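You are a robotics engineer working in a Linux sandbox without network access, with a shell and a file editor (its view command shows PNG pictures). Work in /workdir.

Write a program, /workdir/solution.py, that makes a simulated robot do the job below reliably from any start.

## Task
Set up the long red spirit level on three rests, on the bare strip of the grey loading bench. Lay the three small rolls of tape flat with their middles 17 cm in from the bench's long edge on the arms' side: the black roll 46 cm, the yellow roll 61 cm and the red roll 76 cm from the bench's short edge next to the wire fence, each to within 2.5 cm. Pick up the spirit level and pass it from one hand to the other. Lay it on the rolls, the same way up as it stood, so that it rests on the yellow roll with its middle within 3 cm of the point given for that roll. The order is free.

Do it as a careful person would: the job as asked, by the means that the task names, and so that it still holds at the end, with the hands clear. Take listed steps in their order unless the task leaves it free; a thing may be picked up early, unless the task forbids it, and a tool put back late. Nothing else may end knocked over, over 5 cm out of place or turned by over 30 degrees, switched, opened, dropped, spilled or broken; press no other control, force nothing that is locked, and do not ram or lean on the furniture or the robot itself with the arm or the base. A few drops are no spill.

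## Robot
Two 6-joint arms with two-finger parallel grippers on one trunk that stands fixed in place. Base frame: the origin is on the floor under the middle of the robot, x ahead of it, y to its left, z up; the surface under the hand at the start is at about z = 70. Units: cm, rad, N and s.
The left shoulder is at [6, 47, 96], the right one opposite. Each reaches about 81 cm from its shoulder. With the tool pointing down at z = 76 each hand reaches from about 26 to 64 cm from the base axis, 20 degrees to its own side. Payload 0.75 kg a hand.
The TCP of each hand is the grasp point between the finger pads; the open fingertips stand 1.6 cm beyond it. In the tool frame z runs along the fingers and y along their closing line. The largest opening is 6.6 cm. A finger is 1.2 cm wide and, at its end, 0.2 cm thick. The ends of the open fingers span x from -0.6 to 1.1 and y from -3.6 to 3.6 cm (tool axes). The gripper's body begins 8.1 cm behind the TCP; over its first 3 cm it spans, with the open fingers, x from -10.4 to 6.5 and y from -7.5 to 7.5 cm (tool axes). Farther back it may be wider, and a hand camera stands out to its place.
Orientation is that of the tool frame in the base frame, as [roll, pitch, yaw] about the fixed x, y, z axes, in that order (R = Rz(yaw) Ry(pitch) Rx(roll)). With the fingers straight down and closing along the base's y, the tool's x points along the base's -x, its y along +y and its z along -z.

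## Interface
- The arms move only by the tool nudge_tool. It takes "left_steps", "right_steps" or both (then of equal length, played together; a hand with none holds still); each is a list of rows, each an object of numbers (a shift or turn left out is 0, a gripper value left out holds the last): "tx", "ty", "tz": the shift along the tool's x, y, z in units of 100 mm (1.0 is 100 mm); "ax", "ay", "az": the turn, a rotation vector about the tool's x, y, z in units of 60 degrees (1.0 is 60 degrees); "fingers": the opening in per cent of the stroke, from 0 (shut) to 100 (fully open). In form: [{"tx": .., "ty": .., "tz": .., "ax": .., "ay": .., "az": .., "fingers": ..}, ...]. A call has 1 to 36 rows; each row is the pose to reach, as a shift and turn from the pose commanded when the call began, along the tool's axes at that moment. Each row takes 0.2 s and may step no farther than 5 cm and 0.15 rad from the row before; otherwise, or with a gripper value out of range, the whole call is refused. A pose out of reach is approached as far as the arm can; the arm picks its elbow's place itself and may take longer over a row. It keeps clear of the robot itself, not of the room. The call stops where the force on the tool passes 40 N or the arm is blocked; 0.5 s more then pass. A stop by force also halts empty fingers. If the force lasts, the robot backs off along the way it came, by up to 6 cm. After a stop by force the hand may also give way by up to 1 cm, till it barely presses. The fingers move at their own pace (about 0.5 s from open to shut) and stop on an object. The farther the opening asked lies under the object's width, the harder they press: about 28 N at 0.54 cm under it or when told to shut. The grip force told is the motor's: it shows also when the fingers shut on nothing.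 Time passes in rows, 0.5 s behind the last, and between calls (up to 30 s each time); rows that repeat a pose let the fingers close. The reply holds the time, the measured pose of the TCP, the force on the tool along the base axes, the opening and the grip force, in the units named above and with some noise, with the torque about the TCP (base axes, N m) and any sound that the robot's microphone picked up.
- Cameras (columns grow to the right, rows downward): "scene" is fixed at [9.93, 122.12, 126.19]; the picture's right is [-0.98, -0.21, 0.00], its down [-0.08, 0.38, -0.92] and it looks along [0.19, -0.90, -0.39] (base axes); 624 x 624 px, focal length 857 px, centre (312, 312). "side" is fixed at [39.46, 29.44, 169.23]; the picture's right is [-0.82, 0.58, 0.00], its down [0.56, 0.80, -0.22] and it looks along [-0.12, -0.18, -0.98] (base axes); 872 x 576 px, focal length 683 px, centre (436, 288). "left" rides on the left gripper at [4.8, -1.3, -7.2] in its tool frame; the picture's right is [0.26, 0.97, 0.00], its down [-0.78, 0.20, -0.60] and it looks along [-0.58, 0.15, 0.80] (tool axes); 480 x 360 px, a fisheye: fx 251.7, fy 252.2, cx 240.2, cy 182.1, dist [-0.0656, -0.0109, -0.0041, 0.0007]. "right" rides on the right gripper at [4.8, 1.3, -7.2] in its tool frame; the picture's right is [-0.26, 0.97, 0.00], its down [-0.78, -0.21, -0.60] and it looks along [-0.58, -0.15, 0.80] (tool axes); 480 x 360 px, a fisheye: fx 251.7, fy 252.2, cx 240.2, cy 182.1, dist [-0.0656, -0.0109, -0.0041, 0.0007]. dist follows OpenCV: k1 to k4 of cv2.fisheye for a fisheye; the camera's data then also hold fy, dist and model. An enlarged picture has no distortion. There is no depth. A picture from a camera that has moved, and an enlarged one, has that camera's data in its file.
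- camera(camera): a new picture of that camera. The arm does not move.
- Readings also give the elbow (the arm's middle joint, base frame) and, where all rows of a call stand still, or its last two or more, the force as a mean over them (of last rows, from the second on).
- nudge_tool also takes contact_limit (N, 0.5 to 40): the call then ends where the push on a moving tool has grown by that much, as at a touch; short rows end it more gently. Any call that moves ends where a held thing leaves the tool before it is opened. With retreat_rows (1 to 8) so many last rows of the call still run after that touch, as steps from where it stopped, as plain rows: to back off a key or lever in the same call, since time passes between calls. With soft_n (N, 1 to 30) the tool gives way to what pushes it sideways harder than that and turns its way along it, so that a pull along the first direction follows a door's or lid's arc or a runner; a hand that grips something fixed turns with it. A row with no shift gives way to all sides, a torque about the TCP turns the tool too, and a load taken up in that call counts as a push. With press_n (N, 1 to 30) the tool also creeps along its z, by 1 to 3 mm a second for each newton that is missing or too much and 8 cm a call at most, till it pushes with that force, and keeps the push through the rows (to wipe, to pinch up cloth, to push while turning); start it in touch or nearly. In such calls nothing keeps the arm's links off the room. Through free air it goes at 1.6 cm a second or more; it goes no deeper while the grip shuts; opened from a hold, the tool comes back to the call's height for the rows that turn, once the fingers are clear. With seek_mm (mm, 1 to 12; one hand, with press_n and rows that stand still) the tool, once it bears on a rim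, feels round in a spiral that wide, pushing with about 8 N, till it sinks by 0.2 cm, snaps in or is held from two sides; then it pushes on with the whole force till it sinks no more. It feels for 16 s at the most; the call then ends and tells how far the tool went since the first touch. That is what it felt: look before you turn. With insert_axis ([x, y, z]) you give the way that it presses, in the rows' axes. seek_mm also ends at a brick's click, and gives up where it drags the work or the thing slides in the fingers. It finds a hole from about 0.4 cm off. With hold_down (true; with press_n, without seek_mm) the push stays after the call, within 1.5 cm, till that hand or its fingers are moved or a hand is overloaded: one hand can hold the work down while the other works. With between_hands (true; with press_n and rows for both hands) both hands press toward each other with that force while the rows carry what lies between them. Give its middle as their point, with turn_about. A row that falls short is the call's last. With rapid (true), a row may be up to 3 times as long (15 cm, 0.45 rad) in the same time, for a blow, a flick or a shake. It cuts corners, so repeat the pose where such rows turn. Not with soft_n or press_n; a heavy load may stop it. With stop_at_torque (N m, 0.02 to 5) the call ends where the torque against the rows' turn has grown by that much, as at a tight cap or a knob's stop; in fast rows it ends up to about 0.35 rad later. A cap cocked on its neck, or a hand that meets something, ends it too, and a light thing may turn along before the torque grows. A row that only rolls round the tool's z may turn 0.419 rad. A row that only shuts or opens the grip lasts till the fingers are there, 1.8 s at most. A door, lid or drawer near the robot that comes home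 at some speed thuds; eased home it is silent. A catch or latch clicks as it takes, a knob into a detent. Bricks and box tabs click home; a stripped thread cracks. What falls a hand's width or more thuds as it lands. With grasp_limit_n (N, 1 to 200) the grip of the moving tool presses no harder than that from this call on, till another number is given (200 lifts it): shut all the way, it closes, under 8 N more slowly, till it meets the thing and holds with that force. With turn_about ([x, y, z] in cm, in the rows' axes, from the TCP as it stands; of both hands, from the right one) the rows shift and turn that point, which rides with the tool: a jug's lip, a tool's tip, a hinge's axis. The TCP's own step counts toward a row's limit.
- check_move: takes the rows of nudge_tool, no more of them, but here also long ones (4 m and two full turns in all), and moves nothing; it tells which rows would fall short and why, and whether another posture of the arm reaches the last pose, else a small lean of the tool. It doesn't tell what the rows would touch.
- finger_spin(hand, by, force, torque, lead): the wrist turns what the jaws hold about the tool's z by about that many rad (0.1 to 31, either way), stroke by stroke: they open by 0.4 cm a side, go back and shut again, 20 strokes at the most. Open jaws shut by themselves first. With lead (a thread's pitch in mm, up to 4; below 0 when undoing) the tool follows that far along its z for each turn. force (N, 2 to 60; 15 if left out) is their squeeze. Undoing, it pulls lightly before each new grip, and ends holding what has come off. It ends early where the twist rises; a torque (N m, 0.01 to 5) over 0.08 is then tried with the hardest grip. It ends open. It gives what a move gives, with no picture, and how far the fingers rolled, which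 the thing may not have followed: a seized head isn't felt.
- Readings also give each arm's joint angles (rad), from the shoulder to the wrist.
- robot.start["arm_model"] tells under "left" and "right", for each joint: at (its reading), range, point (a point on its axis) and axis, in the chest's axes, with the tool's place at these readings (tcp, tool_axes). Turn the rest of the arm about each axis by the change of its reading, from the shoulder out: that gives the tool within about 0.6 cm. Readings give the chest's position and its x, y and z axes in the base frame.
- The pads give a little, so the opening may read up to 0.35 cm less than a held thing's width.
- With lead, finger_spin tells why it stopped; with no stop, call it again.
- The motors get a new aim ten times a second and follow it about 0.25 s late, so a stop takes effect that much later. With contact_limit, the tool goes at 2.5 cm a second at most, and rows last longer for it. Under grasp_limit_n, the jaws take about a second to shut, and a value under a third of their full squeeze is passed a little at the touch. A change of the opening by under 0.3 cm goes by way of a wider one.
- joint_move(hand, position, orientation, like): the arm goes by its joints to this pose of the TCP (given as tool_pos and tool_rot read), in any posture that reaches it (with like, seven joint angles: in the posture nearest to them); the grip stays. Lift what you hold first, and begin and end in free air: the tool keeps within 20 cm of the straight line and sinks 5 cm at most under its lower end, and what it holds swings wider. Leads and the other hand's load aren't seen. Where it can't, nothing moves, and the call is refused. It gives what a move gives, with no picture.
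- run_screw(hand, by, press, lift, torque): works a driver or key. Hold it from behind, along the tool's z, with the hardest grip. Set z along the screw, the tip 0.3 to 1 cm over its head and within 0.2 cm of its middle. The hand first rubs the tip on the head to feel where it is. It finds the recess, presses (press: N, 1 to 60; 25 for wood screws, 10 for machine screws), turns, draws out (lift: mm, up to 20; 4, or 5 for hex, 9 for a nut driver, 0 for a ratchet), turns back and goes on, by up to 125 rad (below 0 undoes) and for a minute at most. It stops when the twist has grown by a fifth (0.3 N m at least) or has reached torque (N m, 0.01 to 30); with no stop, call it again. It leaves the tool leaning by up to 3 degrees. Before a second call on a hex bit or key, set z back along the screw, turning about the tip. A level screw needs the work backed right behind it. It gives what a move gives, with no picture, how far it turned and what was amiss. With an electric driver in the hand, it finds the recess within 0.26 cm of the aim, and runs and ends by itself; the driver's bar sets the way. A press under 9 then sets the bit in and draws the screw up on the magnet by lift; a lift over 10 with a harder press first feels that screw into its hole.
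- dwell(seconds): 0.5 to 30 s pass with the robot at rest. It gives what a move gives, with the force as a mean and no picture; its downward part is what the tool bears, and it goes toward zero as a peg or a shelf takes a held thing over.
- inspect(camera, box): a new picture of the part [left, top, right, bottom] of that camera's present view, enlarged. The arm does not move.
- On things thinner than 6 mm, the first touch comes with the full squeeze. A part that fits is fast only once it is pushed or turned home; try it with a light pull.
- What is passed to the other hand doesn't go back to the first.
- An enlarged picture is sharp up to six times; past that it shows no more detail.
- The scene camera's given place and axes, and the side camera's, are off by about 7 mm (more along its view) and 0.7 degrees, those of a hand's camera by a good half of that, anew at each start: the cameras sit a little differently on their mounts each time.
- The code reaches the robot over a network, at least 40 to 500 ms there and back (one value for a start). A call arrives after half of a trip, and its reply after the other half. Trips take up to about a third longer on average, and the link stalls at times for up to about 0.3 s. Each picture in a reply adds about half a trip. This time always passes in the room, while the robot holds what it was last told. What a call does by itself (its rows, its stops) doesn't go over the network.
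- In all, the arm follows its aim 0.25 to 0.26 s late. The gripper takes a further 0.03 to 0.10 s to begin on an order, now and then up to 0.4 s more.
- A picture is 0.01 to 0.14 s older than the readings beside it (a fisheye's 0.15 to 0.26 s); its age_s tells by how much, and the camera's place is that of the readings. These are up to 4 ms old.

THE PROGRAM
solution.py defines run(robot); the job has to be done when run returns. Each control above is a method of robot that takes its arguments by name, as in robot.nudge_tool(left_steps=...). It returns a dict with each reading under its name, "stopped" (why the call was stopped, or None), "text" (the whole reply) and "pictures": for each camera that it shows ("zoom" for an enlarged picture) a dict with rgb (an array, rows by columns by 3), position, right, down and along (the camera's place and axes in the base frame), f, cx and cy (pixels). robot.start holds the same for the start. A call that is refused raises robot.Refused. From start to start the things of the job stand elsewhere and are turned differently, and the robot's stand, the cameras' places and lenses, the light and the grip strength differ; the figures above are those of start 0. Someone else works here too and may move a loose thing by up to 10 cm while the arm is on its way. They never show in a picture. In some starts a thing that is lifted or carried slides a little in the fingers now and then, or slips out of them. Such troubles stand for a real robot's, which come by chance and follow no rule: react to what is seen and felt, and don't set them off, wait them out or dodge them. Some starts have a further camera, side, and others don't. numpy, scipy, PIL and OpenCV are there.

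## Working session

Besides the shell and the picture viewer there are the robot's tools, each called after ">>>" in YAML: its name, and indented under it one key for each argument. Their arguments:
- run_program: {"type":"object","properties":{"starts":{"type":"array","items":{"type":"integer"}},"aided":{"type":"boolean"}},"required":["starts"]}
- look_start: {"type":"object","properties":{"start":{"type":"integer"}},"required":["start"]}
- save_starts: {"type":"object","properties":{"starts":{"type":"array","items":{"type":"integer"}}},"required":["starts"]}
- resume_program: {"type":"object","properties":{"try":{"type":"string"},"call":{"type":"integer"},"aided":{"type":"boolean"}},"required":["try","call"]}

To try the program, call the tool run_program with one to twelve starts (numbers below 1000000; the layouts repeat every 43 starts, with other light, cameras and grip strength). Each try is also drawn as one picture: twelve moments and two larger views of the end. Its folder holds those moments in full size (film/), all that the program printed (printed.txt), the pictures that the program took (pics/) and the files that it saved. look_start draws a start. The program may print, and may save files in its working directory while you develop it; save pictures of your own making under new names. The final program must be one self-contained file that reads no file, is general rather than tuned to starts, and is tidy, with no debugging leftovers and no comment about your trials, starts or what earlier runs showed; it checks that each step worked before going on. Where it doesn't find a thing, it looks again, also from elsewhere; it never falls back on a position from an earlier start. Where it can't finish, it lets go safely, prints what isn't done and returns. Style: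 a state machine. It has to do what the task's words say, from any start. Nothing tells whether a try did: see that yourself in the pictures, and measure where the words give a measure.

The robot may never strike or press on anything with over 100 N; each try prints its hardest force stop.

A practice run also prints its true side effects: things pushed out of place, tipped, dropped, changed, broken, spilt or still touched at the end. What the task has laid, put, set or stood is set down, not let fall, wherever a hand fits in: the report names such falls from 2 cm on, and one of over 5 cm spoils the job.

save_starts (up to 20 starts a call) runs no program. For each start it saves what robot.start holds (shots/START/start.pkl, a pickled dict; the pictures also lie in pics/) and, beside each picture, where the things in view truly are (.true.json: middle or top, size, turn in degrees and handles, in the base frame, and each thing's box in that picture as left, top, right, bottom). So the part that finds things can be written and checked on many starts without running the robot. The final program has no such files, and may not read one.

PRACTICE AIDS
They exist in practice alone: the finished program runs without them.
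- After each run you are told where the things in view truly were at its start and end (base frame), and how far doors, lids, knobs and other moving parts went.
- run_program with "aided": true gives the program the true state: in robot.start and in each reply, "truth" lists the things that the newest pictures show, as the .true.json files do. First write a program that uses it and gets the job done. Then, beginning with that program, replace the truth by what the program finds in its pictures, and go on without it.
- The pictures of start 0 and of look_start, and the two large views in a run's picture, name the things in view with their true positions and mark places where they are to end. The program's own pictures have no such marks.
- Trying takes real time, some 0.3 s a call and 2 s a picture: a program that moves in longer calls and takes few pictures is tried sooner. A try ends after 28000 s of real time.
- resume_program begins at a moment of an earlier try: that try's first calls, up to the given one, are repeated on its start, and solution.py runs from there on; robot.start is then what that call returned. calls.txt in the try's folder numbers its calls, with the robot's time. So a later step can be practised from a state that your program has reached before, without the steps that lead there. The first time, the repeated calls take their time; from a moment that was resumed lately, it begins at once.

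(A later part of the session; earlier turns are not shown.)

```bash
cd /workdir && cat src/p5_plan.py
```

```text
# ---------------------------------------------------------------- planning

HOVER = 8.0  # how far back from a grip the hand stops to look
PINCH_OPENING, CLASP_OPENING = 3.6, 5.2
CLASP_OFFSET, CLASP_LEAN = 5.6, 0.5
PASS_HEIGHT = 4.5
ROOMY, TIGHT = 1.6, 0.4  # distances from other things: all that is wanted, and the least that will do
HAND_POINTS = np.vstack([box_points(low, high, 2.5) for low, high in HAND_BOXES])
FINGER_POINTS = np.vstack([*np.linspace(FINGER_HULL[:4], FINGER_HULL[4:8], 6), *np.linspace(FINGER_HULL[4:8], FINGER_HULL[8:], 4)])
LEVEL_POINTS = box_points(-LEVEL_HALF, LEVEL_HALF, 2.0)

# A thing's way in one hand, from one pose to another. The grip is the tool's pose in the thing's frame.
Move = namedtuple("Move", "thing arm grip start goal")


def hand_points(opening):
    return np.vstack([HAND_POINTS, finger_points(FINGER_POINTS, opening, -1), finger_points(FINGER_POINTS, opening, 1)])


def outside(*excesses):
    """The least distance of some points from a body, given how far they lie beyond each of its faces."""
    excess = np.array(excesses)
    return float(np.min(np.linalg.norm(np.maximum(excess, 0.0), axis=0) + np.minimum(excess.max(axis=0), 0.0)))


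def pinch(side, lean):
    """A grip on a roll's wall, with one finger in the hole."""
    axes = tool_axes(0.0, lean)
    return Pose(1.6 * UP - axes @ [0.25, side * 2.3, TIP - 1.0 / math.cos(lean)], axes)


def clasp(arm, tip=0.0, offset=CLASP_OFFSET):
    """A grip on the level from above, on the hand's own side of the middle and leaning away from it."""
    axes = tool_axes(math.pi / 2 * (1.0 + arm.side), CLASP_LEAN)
    fingertips = np.array([arm.side * offset, 0.0, -0.45 if tip else 0.0])
    return compose(tipped(flat_pose(0.0, 0.0, 0.0), -tip), Pose(fingertips - axes @ [0.3, 0.0, TIP], axes))


def opening_for(thing, pose):
    """How far the fingers open to go round a thing."""
    return PINCH_OPENING if thing != LEVEL else FULL_OPENING if tip_of(pose) else CLASP_OPENING


def glide(first, last):
    """Poses up to the last one, on which the wrist goes straight and the hand never turns through its back."""
    ends = first, last
    headings = [math.atan2(-pose.axes[0, 1], pose.axes[1, 1]) for pose in ends]
    wrists = [Pose(place(pose, WRIST * UP), turn(-heading * UP) @ pose.axes) for pose, heading in zip(ends, headings)]
    count = math.ceil(max(effort(first, last), 30.0 * abs(headings[1] - headings[0]), 0.1) / 3.5)
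    poses = []
    for part in np.arange(1, count + 1) / count:
        wrist = blend(*wrists, part)
        axes = turn(np.interp(part, (0, 1), headings) * UP) @ wrist.axes
        height = np.interp(part, (0, 1), (first.pos[2], last.pos[2]))
        poses.append(Pose(np.r_[(wrist.pos - WRIST * axes[:, 2])[:2], height], axes))
    return poses


class Planner:
    """Chooses grips and ways that the arms can reach and that keep clear of everything else."""

    def __init__(self, body, scene):
        self.body, self.scene = body, scene

    def gap(self, points, without=()):
        """The least distance of some points from the furniture and the things, some of these left out."""
        inset, height = within(self.scene.bench, points)[:, 0], points[:, 2]
        gaps = [outside(STRIP_DEPTH - inset, height - TRAY_TOP), outside(CELLS_INSET - inset, height - CELLS_TOP),
                outside(points[:, 0] - PLATE_FRONT, height - PLATE_TOP)]
        for thing in ROLLS + (LEVEL,):
            pose = None if thing in without else self.scene.pose(thing) or self.scene.last_known.get(thing)
            if pose and thing == LEVEL:
                gaps.append(outside(*(np.abs(within(pose, points)) - LEVEL_HALF).T))
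            elif pose:
                gaps.append(outside(np.hypot(*(points - pose.pos).T[:2]) - ROLL_RADIUS, height - BENCH_TOP - ROLL_HEIGHT))
        return min(gaps)

    def merit(self, arm, tool, opening, without):
        """How well a pose suits taking or leaving a thing, with the way to it; minus infinity if not at all."""
        spare = arm.spare_reach(tool)
        if spare < 0.0:
            return -math.inf
        hand = hand_points(opening)
        gap = self.gap(np.vstack([place(tool, hand), place(backed(tool, HOVER / 2), hand),
                                  place(backed(tool, HOVER), hand_points(FULL_OPENING))]), without)
        cloth = np.hypot(*(CLOTH_GRID[self.scene.cloth] - tool.pos).T[:2]).min(initial=3.5)
        return 2.0 * min(gap, ROOMY) + 0.2 * min(spare, 3.0) + 0.8 * cloth if gap > TIGHT else -math.inf

    def pick_merit(self, move):
        return self.merit(move.arm, compose(move.start, move.grip), opening_for(move.thing, move.start), (move.thing,))

    def best_turn(self, arm, grip, spot, without):
        """The best way round a roll for a grip on it: its merit, and the roll's frame turned that way."""
        outward = math.atan2(*(spot - arm.points[1])[1::-1])
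        options = []
        for swing in np.arange(-1.6, 1.7, 0.2):
            frame = flat_pose(*spot, outward + swing)
            options.append((self.merit(arm, compose(frame, grip), PINCH_OPENING, without) - 0.3 * swing ** 2, frame))
        for merit, frame in sorted(options, key=lambda option: -option[0])[:4]:
            tool = compose(frame, grip)
            if merit > -math.inf and arm.posture(tool) is not None and arm.posture(backed(tool, HOVER)) is not None:
                return merit, frame
        return -math.inf, None

    def roll_move(self, colour, goal, without=()):
        """The best move that takes a roll to a pose, and its merit; the move is None if there is none."""
        best, without = (-math.inf, None), (colour, *without)
        if self.gap(place(goal, ROLL_POINTS), without) < 2 * TIGHT:
            return best
        for arm, side, lean in itertools.product(self.body.arms, (-1, 1), (0.1, 0.25, 0.35, 0.45, 0.55)):
            grip = pinch(side, lean)
            taking, start = self.best_turn(arm, grip, self.scene.pose(colour).pos, without)
            leaving, end = self.best_turn(arm, grip, goal.pos, without) if start else (-math.inf, None)
            merit = taking + leaving - 6.0 * lean ** 2
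            if merit > best[0]:
                best = merit, Move(colour, arm, grip, start, end)
        return best

    def in_the_way(self, colour, pose):
        """Whether a roll at a pose would hinder the laying of another."""
        return any(apart(pose.pos, self.scene.goal(other).pos) < 3 * ROLL_RADIUS for other in ROLLS if other != colour)

    def staging_move(self, colours):
        """A move that brings a roll off another's place, or nearer to its own for the other hand; or None."""
        shifts = sorted(itertools.product((-9.0, -6.0, -3.0, 0.0), np.arange(-24.0, 25.0, 3.0)), key=np.linalg.norm)
        hinders = {colour: self.in_the_way(colour, self.scene.pose(colour)) for colour in colours}
        for colour in sorted(colours, key=lambda colour: (not hinders[colour], colour != "yellow")):
            goal = self.scene.goal(colour)
            limit = math.inf if hinders[colour] else apart(self.scene.pose(colour).pos, goal.pos) - 2.0
            for shift in shifts:
                spot = compose(goal, flat_pose(*shift, 0.0))
                if 0.0 < np.linalg.norm(shift) < limit and not self.in_the_way(colour, spot):
                    move = self.roll_move(colour, spot)[1]
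                    if move:
                        return move
        return None

    def suits(self, arm, level, grip):
        tool = compose(level, grip)
        return (self.merit(arm, tool, CLASP_OPENING, (LEVEL,)) > -math.inf
                and all(arm.posture(backed(tool, distance)) is not None for distance in (0.0, HOVER)))

    def level_move(self, arms, goals):
        """The first move that takes the level to one of some poses in one of some hands, or None."""
        start = self.scene.level
        for goal, arm in itertools.product(goals, arms):
            grip = clasp(arm, tip_of(start))
            if self.suits(arm, start, grip) and self.suits(arm, goal, grip):
                return Move(LEVEL, arm, grip, start, goal)
        return None

    def passing_move(self, givers):
        """A move that holds the level out over the free front of the bench, for the other hand; or None.

        A level on its side is held out half upright, so that the other hand can take it by its top.
        """
        middle = within(self.scene.bench, np.zeros(3))[1]
        for giver in givers:
            taker = self.body.other(giver)
            meetings = [tipped(compose(self.scene.bench, flat_pose(inset, middle, PASS_HEIGHT + LEVEL_HALF[2], math.pi / 2)),
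                               tip_of(self.scene.level) / 2) for inset in (7.5, 10.0, 13.0)]
            move = self.level_move([giver], [pose for pose in meetings if self.suits(taker, pose, clasp(taker))])
            if move and self.suits(taker, self.scene.goal(LEVEL), clasp(taker)):
                return move
        return None

    def clearing_move(self, arms):
        """A move that puts the level out of the rolls' way at the front of the bench, or None."""
        tip = tip_of(self.scene.level)
        spots = [tipped(compose(self.scene.bench, flat_pose(inset, GOAL_ALONG["yellow"] + shift, LEVEL_HALF[1 if tip else 2],
                                                            math.pi / 2)), tip)
                 for inset in (6.0, 4.0) for shift in (0.0, -6.0, 6.0, -12.0, 12.0, -18.0, 18.0)]
        gaps = [min(self.gap(place(spot, LEVEL_POINTS), (LEVEL,)), 4.0) for spot in spots]
        return self.level_move(arms, [spots[index] for index in np.argsort(np.negative(gaps), kind="stable")
                                      if gaps[index] > ROOMY and effort(spots[index], self.scene.level) > 2.0])

    def taking_grip(self, taker, level):
        """A grip on the level that is held out, far enough from the hand that holds it."""
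        giver = self.body.other(taker)
        holding = place(giver.tool, hand_points(CLASP_OPENING))
        for offset in CLASP_OFFSET + np.arange(0.0, 3.1, 0.5):
            grip = clasp(taker, 0.0, offset)
            taking = place(compose(level, grip), hand_points(CLASP_OPENING))
            if np.linalg.norm(taking[:, None] - holding[None], axis=2).min() > ROOMY:
                return grip
        raise Trouble("the hands would be too near each other on the level")

    def route(self, arm, goal, points, lifts, without=()):
        """A short, low way to a pose for points that ride with the tool; it is raised by a lift between its ends."""
        start, best = arm.tool, (math.inf, None)
        for lift, detour in itertools.product(lifts, (0.0, -5.0, 5.0, -10.0, 10.0)):
            cost = lift + 0.2 * abs(detour)
            if cost >= best[0]:
                continue
            height = min(start.pos[2], goal.pos[2]) + lift
            first, last = (shifted(pose, max(height - pose.pos[2], 0.0) * UP) for pose in (start, goal))
            way = [first] + glide(first, last)
            bulge = np.sin(np.linspace(0.0, math.pi, len(way)))
            way = [shifted(pose, detour * part * self.scene.bench.axes[:, 0]) for pose, part in zip(way, bulge)]
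            gaps = np.array([self.gap(place(pose, points), without) for pose in way])
            cost += 4.0 * np.sum(np.maximum(ROOMY - gaps, 0.0) ** 2)
            if cost < best[0] and gaps.min() > min(TIGHT, gaps[0] - 0.1) and min(map(arm.spare_reach, way)) > -0.8:
                best = cost, way
        if best[1] is None:
            raise Trouble(f"the {arm.name} hand has no free way")
        return best[1]

    def lookouts(self, spot):
        """Hands and poses for them from which to look for a thing: round a spot first, then all over the bench."""
        arms = sorted(self.body.arms, key=lambda arm: apart(arm.tool.pos, spot) + apart(arm.points[1], spot))
        near = [(arm, compose(flat_pose(*spot[:2], BENCH_TOP, -arm.side * heading),
                              Pose(np.array([-9.0, 0.0, 16.0]), tool_axes(0.0, 0.1))))
                for heading in (0.7, 1.5, 0.0) for arm in arms]
        wide = [(arm, survey_pose(arm, *values)) for arm in arms for values in SURVEY]
        return [(arm, pose) for arm, pose in near + wide if arm.side * pose.pos[1] > -8.0
                and self.gap(place(pose, hand_points(FULL_OPENING))) > ROOMY and arm.posture(pose) is not None]
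```

```bash
cd /workdir && cat src/p6_job.py; cat dev/build.sh dev/trace.py dev/rec.py
```

```text
# ---------------------------------------------------------------- the job

# Poses of a hand, mirrored for the other: ahead, out to its side, height, heading toward the middle, lean.
SURVEY = ((34.0, 14.0, 92.0, 0.0, -0.2), (39.0, 14.0, 92.0, 0.6, 0.25), (39.0, 22.0, 92.0, 1.3, -0.4),
          (28.0, 22.0, 85.0, 0.6, 0.25), (28.0, 42.0, 85.0, 0.6, 0.0), (35.0, 40.0, 88.0, -0.5, -0.1))
PARKED = (30.0, 42.0, 92.0, 0.0, 0.0)
ROLL_TOLERANCE, LEVEL_TOLERANCE = 1.3, 1.8
MAX_CHOICES, MAX_TROUBLES = 40, 12

State = enum.Enum("State", "SURVEY CHOOSE FIND PICK CARRY PASS LAY CHECK RECOVER FINISH END")


def survey_pose(arm, ahead, out, height, heading, lean):
    return Pose(np.array([ahead, arm.side * out, height]), tool_axes(-arm.side * heading, lean))


class Job:
    """The state machine. Each state's method gives the next state; Trouble leads to RECOVER."""

    def __init__(self, robot):
        self.body = Body(robot)
        self.scene = Scene(self.body)
        self.planner = Planner(self.body, self.scene)
        self.move = None  # the move under way
        self.holding = False  # whether its hand has the thing
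        self.giver = None  # the hand that first picked up the level
        self.passed = False
        self.checked = False  # whether everything has been seen anew since the last move
        self.surveys = self.choices = self.troubles = 0

    def run(self):
        states = {State.SURVEY: self.survey, State.CHOOSE: self.choose, State.FIND: self.find, State.PICK: self.pick,
                  State.CARRY: self.carry, State.PASS: self.hand_over, State.LAY: self.lay, State.CHECK: self.check,
                  State.RECOVER: self.recover, State.FINISH: self.finish}
        state = State.SURVEY
        while state is not State.END:
            try:
                state = states[state]()
            except Trouble as trouble:
                print(f"{state.name}: {trouble}")
                self.troubles += 1
                state = State.END if state is State.FINISH or self.troubles > 2 * MAX_TROUBLES else State.RECOVER
        undone = self.undone()
        print("Not done: " + "; ".join(undone) if undone else "Done: the level rests on the three rolls.")

    # ---- states

    def survey(self):
        """Looks over the bench with both hands, and from a little elsewhere if its edges didn't show."""
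        self.surveys += 1
        shots = list(self.scene.shots)
        for values in SURVEY:
            goals = {arm: shifted(survey_pose(arm, *values), (self.surveys - 1) * np.array([0.0, 3.0 * arm.side, 3.0]))
                     for arm in self.body.arms}
            self.body.move({arm: glide(arm.tool, goal) for arm, goal in goals.items()}, 20.0, FULL_OPENING)
            shots += [self.scene.shoot(arm) for arm in self.body.arms]
        self.scene.calibrate(shots)
        return State.CHOOSE

    def choose(self):
        """Decides what to do next from where things are."""
        self.choices += 1
        self.move = None
        if self.choices > MAX_CHOICES or self.troubles > MAX_TROUBLES:
            return State.FINISH
        if not self.bench_known():
            return State.SURVEY if self.surveys < 3 else State.FINISH
        if self.missing():
            return State.FIND
        if not self.undone():
            return State.FINISH if self.checked else State.CHECK
        astray = [colour for colour in ROLLS if not self.in_place(colour)]
        self.move = self.move_for_rolls(astray) if astray else self.move_for_level()
        if self.move is None:
            print("No hand can make the next move.")
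        return State.PICK if self.move else State.FINISH

    def find(self):
        """Looks for a thing from one place after another."""
        thing = self.missing()[0]
        for arm, pose in self.planner.lookouts(self.scene.last_known.get(thing, self.scene.goal(thing)).pos):
            self.bring(arm, pose)
            self.scene.look(arm)
            if self.scene.pose(thing):
                return State.CHOOSE
        return State.FINISH

    def pick(self):
        """Goes to the thing, makes sure that it is still there, and grips it."""
        thing, arm, grip, start, _ = self.move
        merit = self.planner.pick_merit(self.move)
        self.bring(arm, backed(compose(start, grip), HOVER))
        for distance in (3.5, 0.0) if thing == LEVEL else (0.0,):
            seen = self.scene.pose_in(self.scene.look(arm), thing)
            if seen is None:
                self.scene.forget(thing, start)
            else:
                self.move = self.move._replace(start=seen if thing == LEVEL else Pose(seen.pos, start.axes))
            if (seen is None or effort(start, self.move.start) > 1.5 or self.missing()
                    or self.planner.pick_merit(self.move) < merit - 0.8):
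                self.body.move({arm: [backed(compose(start, grip), HOVER)]}, 8.0)
                return State.CHOOSE
            self.approach(arm, backed(compose(self.move.start, grip), distance), opening_for(thing, start))
        self.checked = False
        self.scene.forget(thing, self.move.start)
        self.shut(arm, grip)
        self.holding = True
        if thing == LEVEL:
            self.giver = self.giver or arm
            self.scene.level_rests = list(itertools.product((BENCH_TOP, BENCH_TOP + ROLL_HEIGHT), (False, True)))
        return State.CARRY

    def carry(self):
        """Takes the thing, low over the bench, to the other hand or to just above its place."""
        thing, arm, grip, _, goal = self.move
        self.transport(goal)
        if thing == LEVEL:
            lift = max(self.held_pose().pos[2] - goal.pos[2], 1.5) if self.rests(goal) else 0.0
            self.regard_level()
            self.body.settle(arm, shifted(compose(goal, self.move.grip), lift * UP), 0.5)
        return State.LAY if self.rests(goal) else State.PASS

    def hand_over(self):
        """The other hand takes the level in the air, and the first lets go once it has."""
        giver = self.move.arm
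        taker = self.body.other(giver)
        self.scene.forget(LEVEL, self.held_pose())
        self.travel(taker, backed(compose(self.held_pose(), clasp(taker)), HOVER))
        self.confirm_grip(giver, self.move.grip)
        level = self.scene.follow_level(taker, self.held_pose())
        grip = self.planner.taking_grip(taker, level)
        self.approach(taker, compose(level, grip), CLASP_OPENING)
        self.confirm_grip(giver, self.move.grip)
        self.shut(taker, grip)
        opening = opening_for(LEVEL, self.move.start)
        self.move, self.passed = Move(LEVEL, taker, grip, level, self.scene.goal(LEVEL)), True
        self.let_go(giver, opening)
        self.confirm_grip(taker, grip)
        self.regard_level()
        self.park(giver)
        return State.CARRY

    def lay(self):
        """Sets the thing down, lets go and looks where it is."""
        self.set_down(self.move.goal)
        self.scene.look(self.move.arm)
        return State.CHOOSE

    def check(self):
        """Has everything looked at once more."""
        for thing in ROLLS + (LEVEL,):
            self.scene.forget(thing, self.scene.pose(thing))
        self.checked = True
        return State.CHOOSE

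    def recover(self):
        """Sets down what is still held, and frees the hands."""
        if self.move:
            thing, arm, _, start, goal = self.move
            other = self.body.other(arm)
            if other.tool.pos[2] < BENCH_TOP + 13.0:
                self.let_go(other, CLASP_OPENING)
            if self.holding and arm.opening > 0.8:
                place_for_it = start if self.rests(start) else goal
                if self.troubles <= MAX_TROUBLES:
                    self.transport(place_for_it)
                self.set_down(Pose(np.r_[self.held_pose().pos[:2], place_for_it.pos[2]], place_for_it.axes))
            else:
                self.scene.forget(thing, self.held_pose() if self.holding else start)
                self.holding = False
                self.let_go(arm, opening_for(thing, start))
            self.scene.look(arm)
        return State.CHOOSE

    def finish(self):
        for arm in self.body.arms:
            self.park(arm)
        return State.END

    # ---- what is done, and what comes next

    def bench_known(self):
        return all(sum(index in shot.edges for shot in self.scene.shots) >= least for index, least in ((0, 3), (1, 1)))

    def missing(self):
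        return [thing for thing in (LEVEL,) + ROLLS if self.scene.pose(thing) is None]

    def in_place(self, thing):
        pose, goal = self.scene.pose(thing), self.scene.goal(thing)
        if pose is None:
            return False
        if thing == LEVEL:
            return (np.linalg.norm(pose.pos - goal.pos) < LEVEL_TOLERANCE and tip_of(pose) == 0.0
                    and len(self.scene.rolls_under(pose)) == len(ROLLS))
        return apart(pose.pos, goal.pos) < ROLL_TOLERANCE + 0.6 * self.passed

    def undone(self):
        names = {**{colour: f"the {colour} roll" for colour in ROLLS}, LEVEL: "the level"}
        faults = [f"{name} {'is not in its place' if self.scene.pose(thing) else 'was not found'}"
                  for thing, name in names.items() if not self.in_place(thing)]
        return faults + ["the level has not been passed"] * (not self.passed)

    def level_hands(self):
        """The hands that may take up the level: it never goes back to the one that gave it away."""
        if self.giver:
            return [self.body.other(self.giver) if self.passed else self.giver]
        return sorted(self.body.arms, key=lambda arm: apart(arm.points[1], self.scene.level.pos))

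    def move_for_rolls(self, astray):
        """Straight to a roll's place if possible; else the level, or a roll, is moved to make that so."""
        def direct(without=()):
            options = [self.planner.roll_move(colour, self.scene.goal(colour), without) for colour in astray]
            return max(options, key=lambda option: option[0])[1]

        return (direct() or (direct((LEVEL,)) and self.planner.clearing_move(self.level_hands()))
                or self.planner.staging_move(astray))

    def move_for_level(self):
        if self.passed and tip_of(self.scene.level) == 0.0:
            return self.planner.level_move(self.level_hands(), [self.scene.goal(LEVEL)])
        return self.planner.passing_move([self.giver] if self.giver else self.level_hands())

    # ---- steps that the states share

    def travel(self, arm, goal):
        way = self.planner.route(arm, goal, hand_points(FULL_OPENING), (0.0, 3.0, 6.0, 10.0, 15.0))
        self.body.move({arm: way + [goal]}, 20.0, FULL_OPENING)

    def park(self, arm):
        goal = survey_pose(arm, *PARKED)
        if arm.side * arm.tool.pos[1] < PARKED[1] - 4.0 or arm.tool.pos[2] < PARKED[2] - 6.0:
            self.travel(arm, goal)

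    def bring(self, arm, goal):
        """Takes an empty hand to a pose, with the other one out of its way."""
        self.park(self.body.other(arm))
        self.travel(arm, goal)

    def approach(self, arm, goal, opening):
        """Goes in along the fingers, lining up once more shortly before the end."""
        for distance, tolerance in ((2.5, 0.3), (0.0, 0.2)):
            if within(goal, arm.tool.pos)[2] < -distance - 1.5:
                self.body.move({arm: [backed(goal, distance)]}, 7.0, opening)
                if self.body.settle(arm, backed(goal, distance), tolerance) > 0.7:
                    raise Trouble(f"something is in the {arm.name} hand's way")

    def shut(self, arm, grip):
        arm.strain = np.zeros(6)
        self.body.fingers(arm, self.width_for(grip) + 0.7, 0.0)
        self.confirm_grip(arm, grip)

    def width_for(self, grip):
        return 1.5 if self.move.thing != LEVEL else 2 * LEVEL_HALF[np.abs(grip.axes[:, 1]).argmax()]

    def confirm_grip(self, arm, grip):
        if abs(arm.opening - self.width_for(grip)) > 0.6:
            raise Trouble(f"the {arm.name} hand doesn't hold the thing: its fingers are {arm.opening:.1f} cm apart")

    def held_pose(self):
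        return compose(self.move.arm.tool, inverse(self.move.grip))

    def rests(self, pose):
        """Whether a pose of the thing is one on the bench or the rolls, not in the air."""
        return pose.pos[2] < self.scene.goal(LEVEL).pos[2] + 0.5

    def regard_level(self):
        """Measures how the level sits in the hand, where it may have slid."""
        arm = self.move.arm
        level = self.scene.follow_level(arm, self.held_pose())
        self.move = self.move._replace(grip=compose(inverse(level), arm.tool))

    def transport(self, goal):
        """Lifts the held thing and takes it to a pose in the air, or to just above a pose of rest."""
        thing, arm, grip, _, _ = self.move
        load = within(grip, LEVEL_POINTS if thing == LEVEL else ROLL_POINTS)
        way = self.planner.route(arm, compose(goal, grip), np.vstack([hand_points(arm.opening), load]), (2.3, 3.6, 7.0), (thing,))
        self.body.move({arm: way[:1]}, 5.0)
        self.body.settle(arm, way[0], 0.6)
        self.confirm_grip(arm, grip)
        self.body.move({arm: way[1:]}, 9.0)
        self.confirm_grip(arm, grip)

    def set_down(self, goal):
        """Lowers the held thing until it rests, and lets go."""
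        thing, arm, grip, _, _ = self.move
        tool = compose(goal, grip)
        for height, tolerance in ((1.2, 0.35), (-0.15, 0.25)):
            self.body.move({arm: [shifted(tool, height * UP)]}, 4.0)
            self.body.settle(arm, shifted(tool, height * UP), tolerance)
        self.scene.forget(thing, goal)
        self.holding = False
        self.let_go(arm, opening_for(thing, goal))

    def let_go(self, arm, opening):
        """Opens the fingers and draws them back the way they came."""
        self.body.relax(arm)
        self.body.fingers(arm, min(arm.opening + 0.6, opening), opening)
        self.body.move({arm: [backed(arm.tool, HOVER)]}, 7.0)
        self.body.fingers(arm, FULL_OPENING)


def run(robot):
    Job(robot).run()
#!/bin/bash
cd /workdir; cat src/p[1-6]_*.py > solution.py; for f in "$@"; do cat dev/$f.py >> solution.py; done


# ---- development: notes on each state, set against the truth where there is one
def _truth_text(job):
    t=_rec[0].last.get('truth') or []
    out=[]
    for x in t:
        if x['name']=='insulating tape': out.append('T%s%s'%(x['centre'],' tilt%s'%x['tilt'] if x.get('tilt') else ''))
        if x['name']=='spirit level': out.append('L%s y%s t%s'%(x['centre'],x['yaw'],x['tilt']))
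    return ' '.join(out).replace(', ',',')
def _wrap(cls,name,after):
    f=getattr(cls,name)
    def g(self,*a,**k):
        try: r=f(self,*a,**k)
        except Trouble as t:
            note(name,'TROUBLE',t); raise
        after(self,r,*a); return r
    setattr(cls,name,g)
def _H(p): return round(math.degrees(math.atan2(-p.axes[0,1],p.axes[1,1])))
def _state(name):
    def after(job,r):
        m=job.move; extra=''
        if name=='choose' and m:
            t=compose(m.start,m.grip); extra='%s %s lean%.2f h%d>%d from%s to%s merit%.1f'%(m.thing,m.arm.name,math.acos(-t.axes[2,2]),_H(t),_H(compose(m.goal,m.grip)),m.start.pos.round(1),m.goal.pos.round(1),job.planner.pick_merit(m))
        if name in('survey','finish'):
            b=job.scene.bench; extra='bench%s %.2f edges%s '%(b.pos.round(2),math.degrees(yaw_of(b)),[sum(i in s.edges for s in job.scene.shots) for i in(0,1)])+' '.join('%s%s'%(t[0],job.scene.pose(t).pos.round(1) if job.scene.pose(t) else None) for t in ROLLS+(LEVEL,))
            extra+=' '+' '.join('%s%s'%(a.name,np.degrees(a.errors[:6]).round(1)) for a in job.body.arms)
        if name in('pick','carry','hand_over') and m: extra='w%.2f F%s held%s'%(m.arm.opening,_rec[0].last.get(m.arm.name+'_gripper_force'),job.held_pose().pos.round(1))
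        note('t%.0f'%_rec[0].time,name.upper(),'->',r.name,extra,_truth_text(job) if name!='choose' else '')
    _wrap(Job,name,after)
for _n in('survey','choose','find','pick','carry','hand_over','lay','check','recover','finish'): _state(_n)
_wrap(Scene,'look',lambda s,r,arm:note('   look',arm.name,' '.join('%s%s'%(t[0],s.pose_in(r,t).pos.round(1)) for t in ROLLS+(LEVEL,) if s.pose_in(r,t)),'yaw%.1f tip%.1f'%(math.degrees(yaw_of(r.level)),tip_of(r.level)) if r.level else '',list(r.edges),'|',_truth_text(None)))
_wrap(Scene,'follow_level',lambda s,r,arm,g:note('   follow',arm.name,r.pos,'shift',within(g,r.pos),'turn',np.degrees(turn_of(g.axes.T@r.axes)),'|',_truth_text(None)))
_wrap(Body,'settle',lambda s,r,arm,g,tol:note('   settle',arm.tool.pos-g.pos,'strain',arm.chain(arm.joints+arm.strain)[0].pos-arm.chain(arm.joints)[0].pos))


# ---- development wrapper: records every call
import pickle as _pickle, traceback as _tb, time as _time
class _Rec:
    def __init__(s, robot):
        s._r=robot; s.start=robot.start; s.Refused=robot.Refused; s.log=[('start',None,robot.start)]; s.last=robot.start; s.time=0
    def __getattr__(s,name):
        f=getattr(s._r,name)
        def call(**k):
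            r=f(**k); s.log.append((name,k,r)); s.last=r; s.time=r.get('t',s.time)
            if r.get('stopped'): note('STOPPED',r['stopped'])
            for l in r['text'].split('\n'):
                if 'sound' in l or 'short' in l: note('TEXT',l)
            return r
        return call
_notes=[]; _rec=[None]
def note(*a):
    _notes.append('[%d] '%(len(_rec[0].log)-1)+' '.join(np.array2string(x,precision=2,suppress_small=True) if isinstance(x,np.ndarray) else '%.2f'%x if isinstance(x,float) else str(x) for x in a))
def true(name):
    return [t for t in _rec[0].last.get('truth',[]) if t['name']==name]
_run=run
def run(robot):
    r=_rec[0]=_Rec(robot); del _notes[:]
    try: _run(r)
    except Exception: note(_tb.format_exc()); print(_tb.format_exc()[-600:])
    finally:
        open('notes.txt','w').write('\n'.join(_notes)+'\n')
        _pickle.dump([(n,k,{a:b for a,b in x.items() if a!='pictures'}|{'pictures':{c:{**p,'rgb':cv2.imencode('.png',p['rgb'])[1]} for c,p in x['pictures'].items() if n!='start' }}) for n,k,x in r.log],open('log.pkl','wb'))
```

View /workdir/runs/007_start2/film.png

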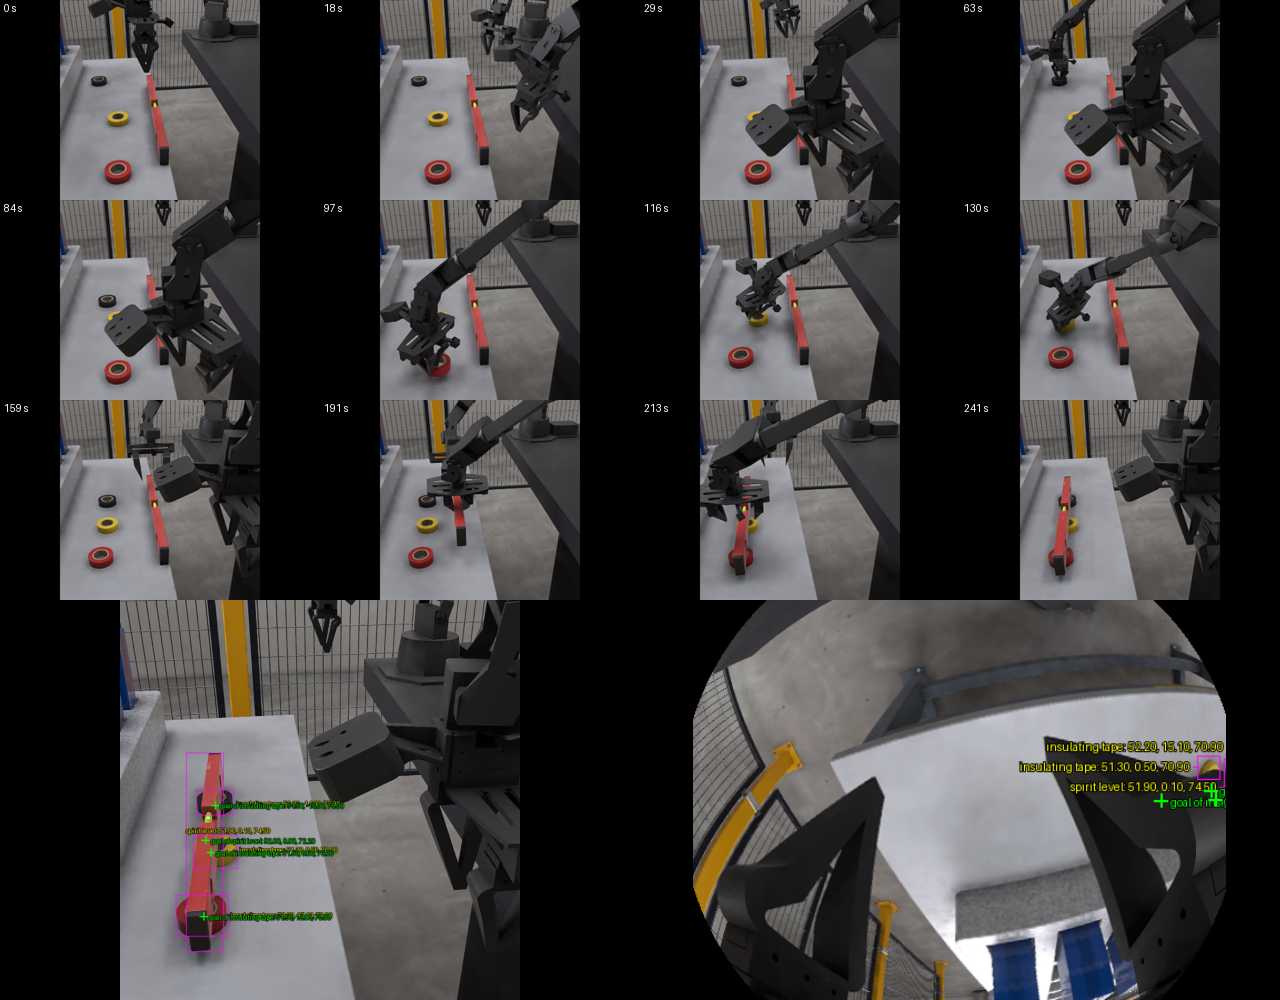

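```bash
cd /workdir && cut -c1-260 runs/007_start3/notes.txt | grep -v settle | sed -n 1,70p; cat dev/piv.py; ls runs/007_start3 runs/007_start3/film
```

```text
[30] t33 SURVEY -> CHOOSE bench[ 30.08 -55.74  70.  ] 0.47 edges[9, 2] b[ 40.  -27.3  70. ] y[40.5  2.7 70. ] r[42.6 28.  70. ] l[30.8 19.2 72.5] left[ 0.8 -0.1  0.5 -2.8  1.1 -1.1] right[-1.3  0.  -0.3  4.4  1.4 -2.6] T[43.3,27.5,70.9] T[40.2,-27.7,70.9] T[41
[30] t33 CHOOSE -> PICK black right lean0.10 h30>43 from[ 40.  -27.3  70. ] to[46.7 -9.6 70. ] merit6.6 
[33]    look right b[ 40.  -27.4  70. ]  [0] | T[43.3,27.5,70.9] T[40.2,-27.7,70.9] T[41.0,2.3,70.9] L[31.2,18.8,72.6] y90.0 t0
[37] t61 PICK -> CARRY w1.26 F27.0 held[ 40.  -27.4  69.8] T[43.3,27.5,70.9] T[40.3,-27.7,71.0] T[41.0,2.3,70.9] L[31.2,18.8,72.6] y90.0 t0
[39] t66 CARRY -> LAY w1.26 F26.8 held[46.7 -9.8 72.1] T[43.3,27.5,70.9] T[47.1,-10.1,73.1] T[41.0,2.3,70.9] L[31.2,18.8,72.6] y90.0 t0
[47]    look right b[46.9 -9.5 70. ] y[40.5  2.7 70. ]  [] | T[43.3,27.5,70.9] T[47.3,-9.8,70.9] T[41.0,2.3,70.9] L[31.2,18.8,72.6] y90.0 t0
[47] t76 LAY -> CHOOSE  T[43.3,27.5,70.9] T[47.3,-9.8,70.9] T[41.0,2.3,70.9] L[31.2,18.8,72.6] y90.0 t0
[47] t76 CHOOSE -> PICK red left lean0.10 h-27>-33 from[42.6 28.  70. ] to[46.4 20.4 70. ] merit6.6 
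[51]    look left r[42.7 27.9 70. ]  [] | T[43.3,27.5,70.9] T[47.3,-9.8,70.9] T[41.0,2.3,70.9] L[31.2,18.8,72.6] y90.0 t0
[54] t92 PICK -> CARRY w1.34 F27.2 held[42.8 27.8 69.9] T[43.5,27.4,71.0] tilt1 T[47.3,-9.8,70.9] T[41.0,2.3,70.9] L[31.2,18.8,72.6] y90.0 t0
[57] t96 CARRY -> LAY w1.34 F26.9 held[46.6 20.3 72.7] T[47.2,19.8,73.8] tilt1 T[47.3,-9.8,70.9] T[41.0,2.3,70.9] L[31.2,18.8,72.6] y90.0 t0
[65]    look left r[46.7 20.2 70. ]  [] | T[47.3,19.9,70.9] T[47.3,-9.8,70.9] T[41.0,2.3,70.9] L[31.2,18.8,72.6] y90.0 t0
[65] t107 LAY -> CHOOSE  T[47.3,19.9,70.9] T[47.3,-9.8,70.9] T[41.0,2.3,70.9] L[31.2,18.8,72.6] y90.0 t0
[65] t107 CHOOSE -> PICK yellow left lean0.10 h-52>-34 from[40.5  2.6 70. ] to[46.6  5.4 70. ] merit6.6 
[68]    look left b[46.9 -9.6 70. ] y[40.5  2.7 70. ] r[46.7 20.4 70. ]  [] | T[47.3,19.9,70.9] T[47.3,-9.8,70.9] T[41.0,2.3,70.9] L[31.2,18.8,72.6] y90.0 t0
[75] t121 PICK -> CARRY w1.29 F27.0 held[40.4  2.6 69.9] T[47.3,19.9,70.9] T[47.3,-9.8,70.9] T[41.0,2.1,71.0] tilt1 L[31.2,18.8,72.6] y90.0 t0
[77] t125 CARRY -> LAY w1.29 F27.2 held[46.8  5.3 73.2] T[47.3,19.9,70.9] T[47.3,-9.8,70.9] T[47.3,4.9,74.3] tilt1 L[31.2,18.8,72.6] y90.0 t0
[85]    look left y[46.6  5.2 70. ] r[46.8 20.4 70. ]  [] | T[47.3,19.9,70.9] T[47.3,-9.8,70.9] T[47.1,4.7,70.9] L[31.2,18.8,72.6] y90.0 t0
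[85] t136 LAY -> CHOOSE  T[47.3,19.9,70.9] T[47.3,-9.8,70.9] T[47.1,4.7,70.9] L[31.2,18.8,72.6] y90.0 t0
[85] t136 CHOOSE -> PICK level left lean0.50 h-89>-90 from[30.8 19.2 72.5] to[37.1  0.3 77.1] merit6.6 
[88]    look left r[46.7 20.3 70. ] l[30.5 18.4 72.6] yaw90.3 tip0.0 [] | T[47.3,19.9,70.9] T[47.3,-9.8,70.9] T[47.1,4.7,70.9] L[31.2,18.8,72.6] y90.0 t0
[93]    look left b[47.  -9.6 70. ] r[46.8 20.3 70. ] l[30.6 17.4 72.6] yaw90.2 tip0.0 [] | T[47.3,19.9,70.9] T[47.3,-9.8,70.9] T[47.1,4.7,70.9] L[31.2,18.8,72.6] y90.0 t0
[94] t149 PICK -> CHOOSE w5.20 F0.2 held[30.7 23.1 79.4] T[47.3,19.9,70.9] T[47.3,-9.8,70.9] T[47.1,4.7,70.9] L[31.2,18.8,72.6] y90.0 t0
[94] t149 CHOOSE -> PICK level left lean0.50 h-90>-90 from[30.6 17.4 72.6] to[37.1  0.3 77.1] merit6.6 
[97]    look left r[46.7 20.3 70. ] l[30.5 18.6 72.6] yaw90.2 tip0.0 [] | T[47.3,19.9,70.9] T[47.3,-9.8,70.9] T[47.1,4.7,70.9] L[31.2,18.8,72.6] y90.0 t0
[101]    look left b[46.9 -9.5 70. ] r[46.7 20.3 70. ] l[30.5 17.6 72.6] yaw90.2 tip0.0 [] | T[47.3,19.9,70.9] T[47.3,-9.8,70.9] T[47.1,4.7,70.9] L[31.2,18.8,72.6] y90.0 t0
[107] t165 PICK -> CARRY w2.17 F26.9 held[30.8 17.6 72.6] T[47.3,19.9,70.9] T[47.3,-9.8,70.9] T[47.1,4.7,70.9] L[31.4,18.7,72.6] y90.0 t1
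[112]    follow left [37.05  1.46 77.5 ] shift [1.19 0.   0.18] turn [-0.    0.44  0.03] | T[47.3,19.9,70.9] T[47.3,-9.8,70.9] T[47.1,4.7,70.9] L[37.6,1.3,77.4] y90.0 t0
[113] t174 CARRY -> PASS w2.17 F27.0 held[37.   0.3 76.9] T[47.3,19.9,70.9] T[47.3,-9.8,70.9] T[47.1,4.7,70.9] L[37.6,0.2,76.8] y90.0 t1
[116]    follow right [37.46  3.24 75.79] shift [ 2.98 -0.39 -1.16] turn [-0.   -1.12  0.61] | T[47.3,19.9,70.9] T[47.3,-9.8,70.9] T[47.1,4.7,70.9] L[37.6,0.1,76.9] y90.0 t1
[116] hand_over TROUBLE the hands would be too near each other on the level
[130]    look left r[46.7 20.4 70. ] l[30.4 16.7 72.6] yaw90.0 tip0.0 [] | T[47.3,19.9,70.9] T[47.3,-9.8,70.9] T[47.1,4.7,70.9] L[31.1,17.1,72.6] y90.0 t0
[130] t199 RECOVER -> CHOOSE  T[47.3,19.9,70.9] T[47.3,-9.8,70.9] T[47.1,4.7,70.9] L[31.1,17.1,72.6] y90.0 t0
[130] t199 CHOOSE -> PICK level left lean0.50 h-90>-90 from[30.4 16.7 72.6] to[37.1  0.2 77.1] merit6.6 
[134]    look left r[46.7 20.4 70. ] l[30.4 16.8 72.6] yaw89.9 tip0.0 [] | T[47.3,19.9,70.9] T[47.3,-9.8,70.9] T[47.1,4.7,70.9] L[31.1,17.1,72.6] y90.0 t0
[139]    look left b[47.  -9.4 70. ] r[46.7 20.3 70. ] l[30.4 16.1 72.6] yaw89.9 tip0.0 [] | T[47.3,19.9,70.9] T[47.3,-9.8,70.9] T[47.1,4.7,70.9] L[31.1,17.1,72.6] y90.0 t0
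[141] t217 PICK -> CARRY w2.16 F27.3 held[30.4 16.  72.5] T[47.3,19.9,70.9] T[47.3,-9.8,70.9] T[47.1,4.7,70.9] L[31.1,17.1,72.6] y90.0 t0
[146] follow_level TROUBLE the left hand's camera doesn't show the level where it is held
[146] carry TROUBLE the left hand's camera doesn't show the level where it is held
[158]    look left b[46.9 -9.4 70. ] r[46.7 20.3 70. ] l[30.3 16.6 72.6] yaw90.5 tip0.0 [] | T[47.3,19.9,70.9] T[47.3,-9.8,70.9] T[47.1,4.7,70.9] L[31.0,16.9,72.6] y90.0 t0
[158] t241 RECOVER -> CHOOSE  T[47.3,19.9,70.9] T[47.3,-9.8,70.9] T[47.1,4.7,70.9] L[31.0,16.9,72.6] y90.0 t0
[158] t241 CHOOSE -> PICK level left lean0.50 h-89>-90 from[30.3 16.6 72.6] to[37.1  0.2 77.1] merit6.6 
[161]    look left r[46.7 20.4 70. ] l[30.3 16.6 72.6] yaw90.6 tip0.0 [] | T[47.3,19.9,70.9] T[47.3,-9.8,70.9] T[47.1,4.7,70.9] L[31.0,16.9,72.6] y90.0 t0
[165]    look left b[47.  -9.5 70. ] r[46.8 20.3 70. ] l[30.3 15.7 72.6] yaw90.5 tip0.0 [] | T[47.3,19.9,70.9] T[47.3,-9.8,70.9] T[47.1,4.7,70.9] L[31.0,16.9,72.6] y90.0 t0
[167] t253 PICK -> CARRY w2.18 F27.3 held[30.4 15.7 72.4] T[47.3,19.9,70.9] T[47.3,-9.8,70.9] T[47.1,4.7,70.9] L[31.0,16.9,72.6] y90.0 t0
[172]    follow left [37.34  0.42 77.46] shift [-0.07 -0.09  0.31] turn [0.   0.82 0.13] | T[47.3,19.9,70.9] T[47.3,-9.8,70.9] T[47.1,4.7,70.9] L[37.8,1.7,77.4] y90.0 t1
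[172] t261 CARRY -> PASS w2.18 FNone held[37.3  0.4 77.5] T[47.3,19.9,70.9] T[47.3,-9.8,70.9] T[47.1,4.7,70.9] L[37.8,1.7,77.4] y90.0 t1
[175]    follow right [37.52  3.8  76.86] shift [ 3.48 -0.18 -0.59] turn [ 0.   -0.06 -0.  ] | T[47.3,19.9,70.9] T[47.3,-9.8,70.9] T[47.1,4.7,70.9] L[37.8,1.6,77.4] y90.0 t1
[175] hand_over TROUBLE the hands would be too near each other on the level
[190]    look left b[46.9 -9.4 70. ] r[46.7 20.3 70. ] l[30.2 16.4 72.6] yaw90.5 tip0.0 [] | T[47.3,19.9,70.9] T[47.3,-9.8,70.9] T[47.1,4.7,70.9] L[30.8,16.9,72.6] y90.0 t0
[190] t287 RECOVER -> CHOOSE  T[47.3,19.9,70.9] T[47.3,-9.8,70.9] T[47.1,4.7,70.9] L[30.8,16.9,72.6] y90.0 t0
[190] t287 CHOOSE -> PICK level left lean0.50 h-90>-90 from[30.2 16.4 72.6] to[37.1  0.2 77.1] merit6.6 
[194]    look left r[46.7 20.3 70. ] l[30.1 16.5 72.6] yaw90.3 tip0.0 [] | T[47.3,19.9,70.9] T[47.3,-9.8,70.9] T[47.1,4.7,70.9] L[30.8,16.9,72.6] y90.0 t0
[199]    look left b[47.  -9.5 70. ] r[46.8 20.3 70. ] l[30.2 15.8 72.6] yaw90.4 tip0.0 [] | T[47.3,19.9,70.9] T[47.3,-9.8,70.9] T[47.1,4.7,70.9] L[30.8,16.9,72.6] y90.0 t0
[201] t305 PICK -> CARRY w2.19 F27.2 held[30.3 15.7 72.5] T[47.3,19.9,70.9] T[47.3,-9.8,70.9] T[47.1,4.7,70.9] L[31.0,16.9,72.6] y90.0 t0
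[206]    follow left [37.5  -0.99 77.38] shift [-1.41 -0.16  0.16] turn [0.   0.61 0.21] | T[47.3,19.9,70.9] T[47.3,-9.8,70.9] T[47.1,4.7,70.9] L[37.9,1.6,77.4] y90.0 t0
[208] t315 CARRY -> PASS w2.19 F27.5 held[37.   0.3 76.9] T[47.3,19.9,70.9] T[47.3,-9.8,70.9] T[47.1,4.7,70.9] L[37.4,2.9,76.9] y90.0 t0
[211]    follow right [37.3   3.77 76.77] shift [ 3.57 -0.18 -0.45] turn [-0.   -0.79  0.04] | T[47.3,19.9,70.9] T[47.3,-9.8,70.9] T[47.1,4.7,70.9] L[37.6,2.7,77.2] y90.0 t0
[211] hand_over TROUBLE the hands would be too near each other on the level
[226]    look left r[46.7 20.3 70. ] l[30.1 17.4 72.6] yaw90.5 tip0.0 [] | T[47.3,19.9,70.9] T[47.3,-9.8,70.9] T[47.1,4.7,70.9] L[30.7,17.9,72.6] y90.0 t0
[226] t340 RECOVER -> CHOOSE  T[47.3,19.9,70.9] T[47.3,-9.8,70.9] T[47.1,4.7,70.9] L[30.7,17.9,72.6] y90.0 t0
[226] t340 CHOOSE -> PICK level left lean0.50 h-90>-90 from[30.1 17.4 72.6] to[37.2  0.2 77.1] merit6.6 
[230]    look left r[46.7 20.3 70. ] l[30.  17.5 72.6] yaw90.4 tip0.0 [] | T[47.3,19.9,70.9] T[47.3,-9.8,70.9] T[47.1,4.7,70.9] L[30.7,17.9,72.6] y90.0 t0
[236]    look left b[46.9 -9.4 70. ] r[46.8 20.3 70. ] l[30.1 16.7 72.5] yaw90.3 tip0.0 [] | T[47.3,19.9,70.9] T[47.3,-9.8,70.9] T[47.1,4.7,70.9] L[30.7,17.9,72.6] y90.0 t0
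[238] t359 PICK -> CARRY w2.19 F26.8 held[30.1 16.6 72.4] T[47.3,19.9,70.9] T[47.3,-9.8,70.9] T[47.1,4.7,70.9] L[30.7,17.8,72.6] y90.0 t0
[243]    follow left [37.17 -0.67 77.56] shift [-1.15 -0.15  0.26] turn [0.   0.46 0.31] | T[47.3,19.9,70.9] T[47.3,-9.8,70.9] T[47.1,4.7,70.9] L[37.6,1.6,77.5] y90.0 t0
[244] t368 CARRY -> PASS w2.19 F27.3 held[37.3  0.1 77.2] T[47.3,19.9,70.9] T[47.3,-9.8,70.9] T[47.1,4.7,70.9] L[37.7,2.4,77.1] y90.0 t0
[247]    follow right [37.27  3.2  76.67] shift [ 2.94 -0.09 -0.37] turn [-0.   -0.64 -0.11] | T[47.3,19.9,70.9] T[47.3,-9.8,70.9] T[47.1,4.7,70.9] L[37.6,2.6,77.0] y90.0 t1
[260] follow_level TROUBLE the right hand's camera doesn't show the level where it is held
[260] hand_over TROUBLE the right hand's camera doesn't show the level where it is held
import sys,pickle,numpy as np
from scipy.spatial.transform import Rotation as R
for run in sys.argv[1:]:
    log=pickle.load(open(f'runs/{run}/log.pkl','rb')); line='';prev=None
    for i,(n,k,r) in enumerate(log):
        if 'left_width' not in r: continue
        lv=[t for t in r.get('truth',[]) if t['name']=='spirit level']
        hs=[h for h in('left','right') if 1.9<r[h+'_width']<2.4 and r[h+'_gripper_force']>10]
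        if hs!=prev and line: print(line); line=''
        if hs and lv:
            lv=lv[0]
            if hs!=prev:
                line=f'{run} {i} '
                for h in hs:
                    tip=np.array(r[h+'_tool_pos'])+R.from_euler('xyz',r[h+'_tool_rot']).apply([0.3,0,1.6])
                    line+=f"{h} F{r[h+'_gripper_force']} off{tip[1]-lv['centre'][1]:.1f} depth{lv['centre'][2]+2.6-tip[2]:.1f} "
            line+=f" t{lv['tilt']}/{lv['foot_top_z'][0]-70:.1f}"
        prev=hs
runs/007_start3:
calls.txt
film
film.png
log.pkl
notes.txt
pics
printed.txt
solution.py
views.pkl

runs/007_start3/film:
00_0s.png
01_22s.png
02_58s.png
03_88s.png
04_111s.png
05_141s.png
06_188s.png
07_235s.png
08_297s.png
09_367s.png
10_453s.png
11_554s.png
```

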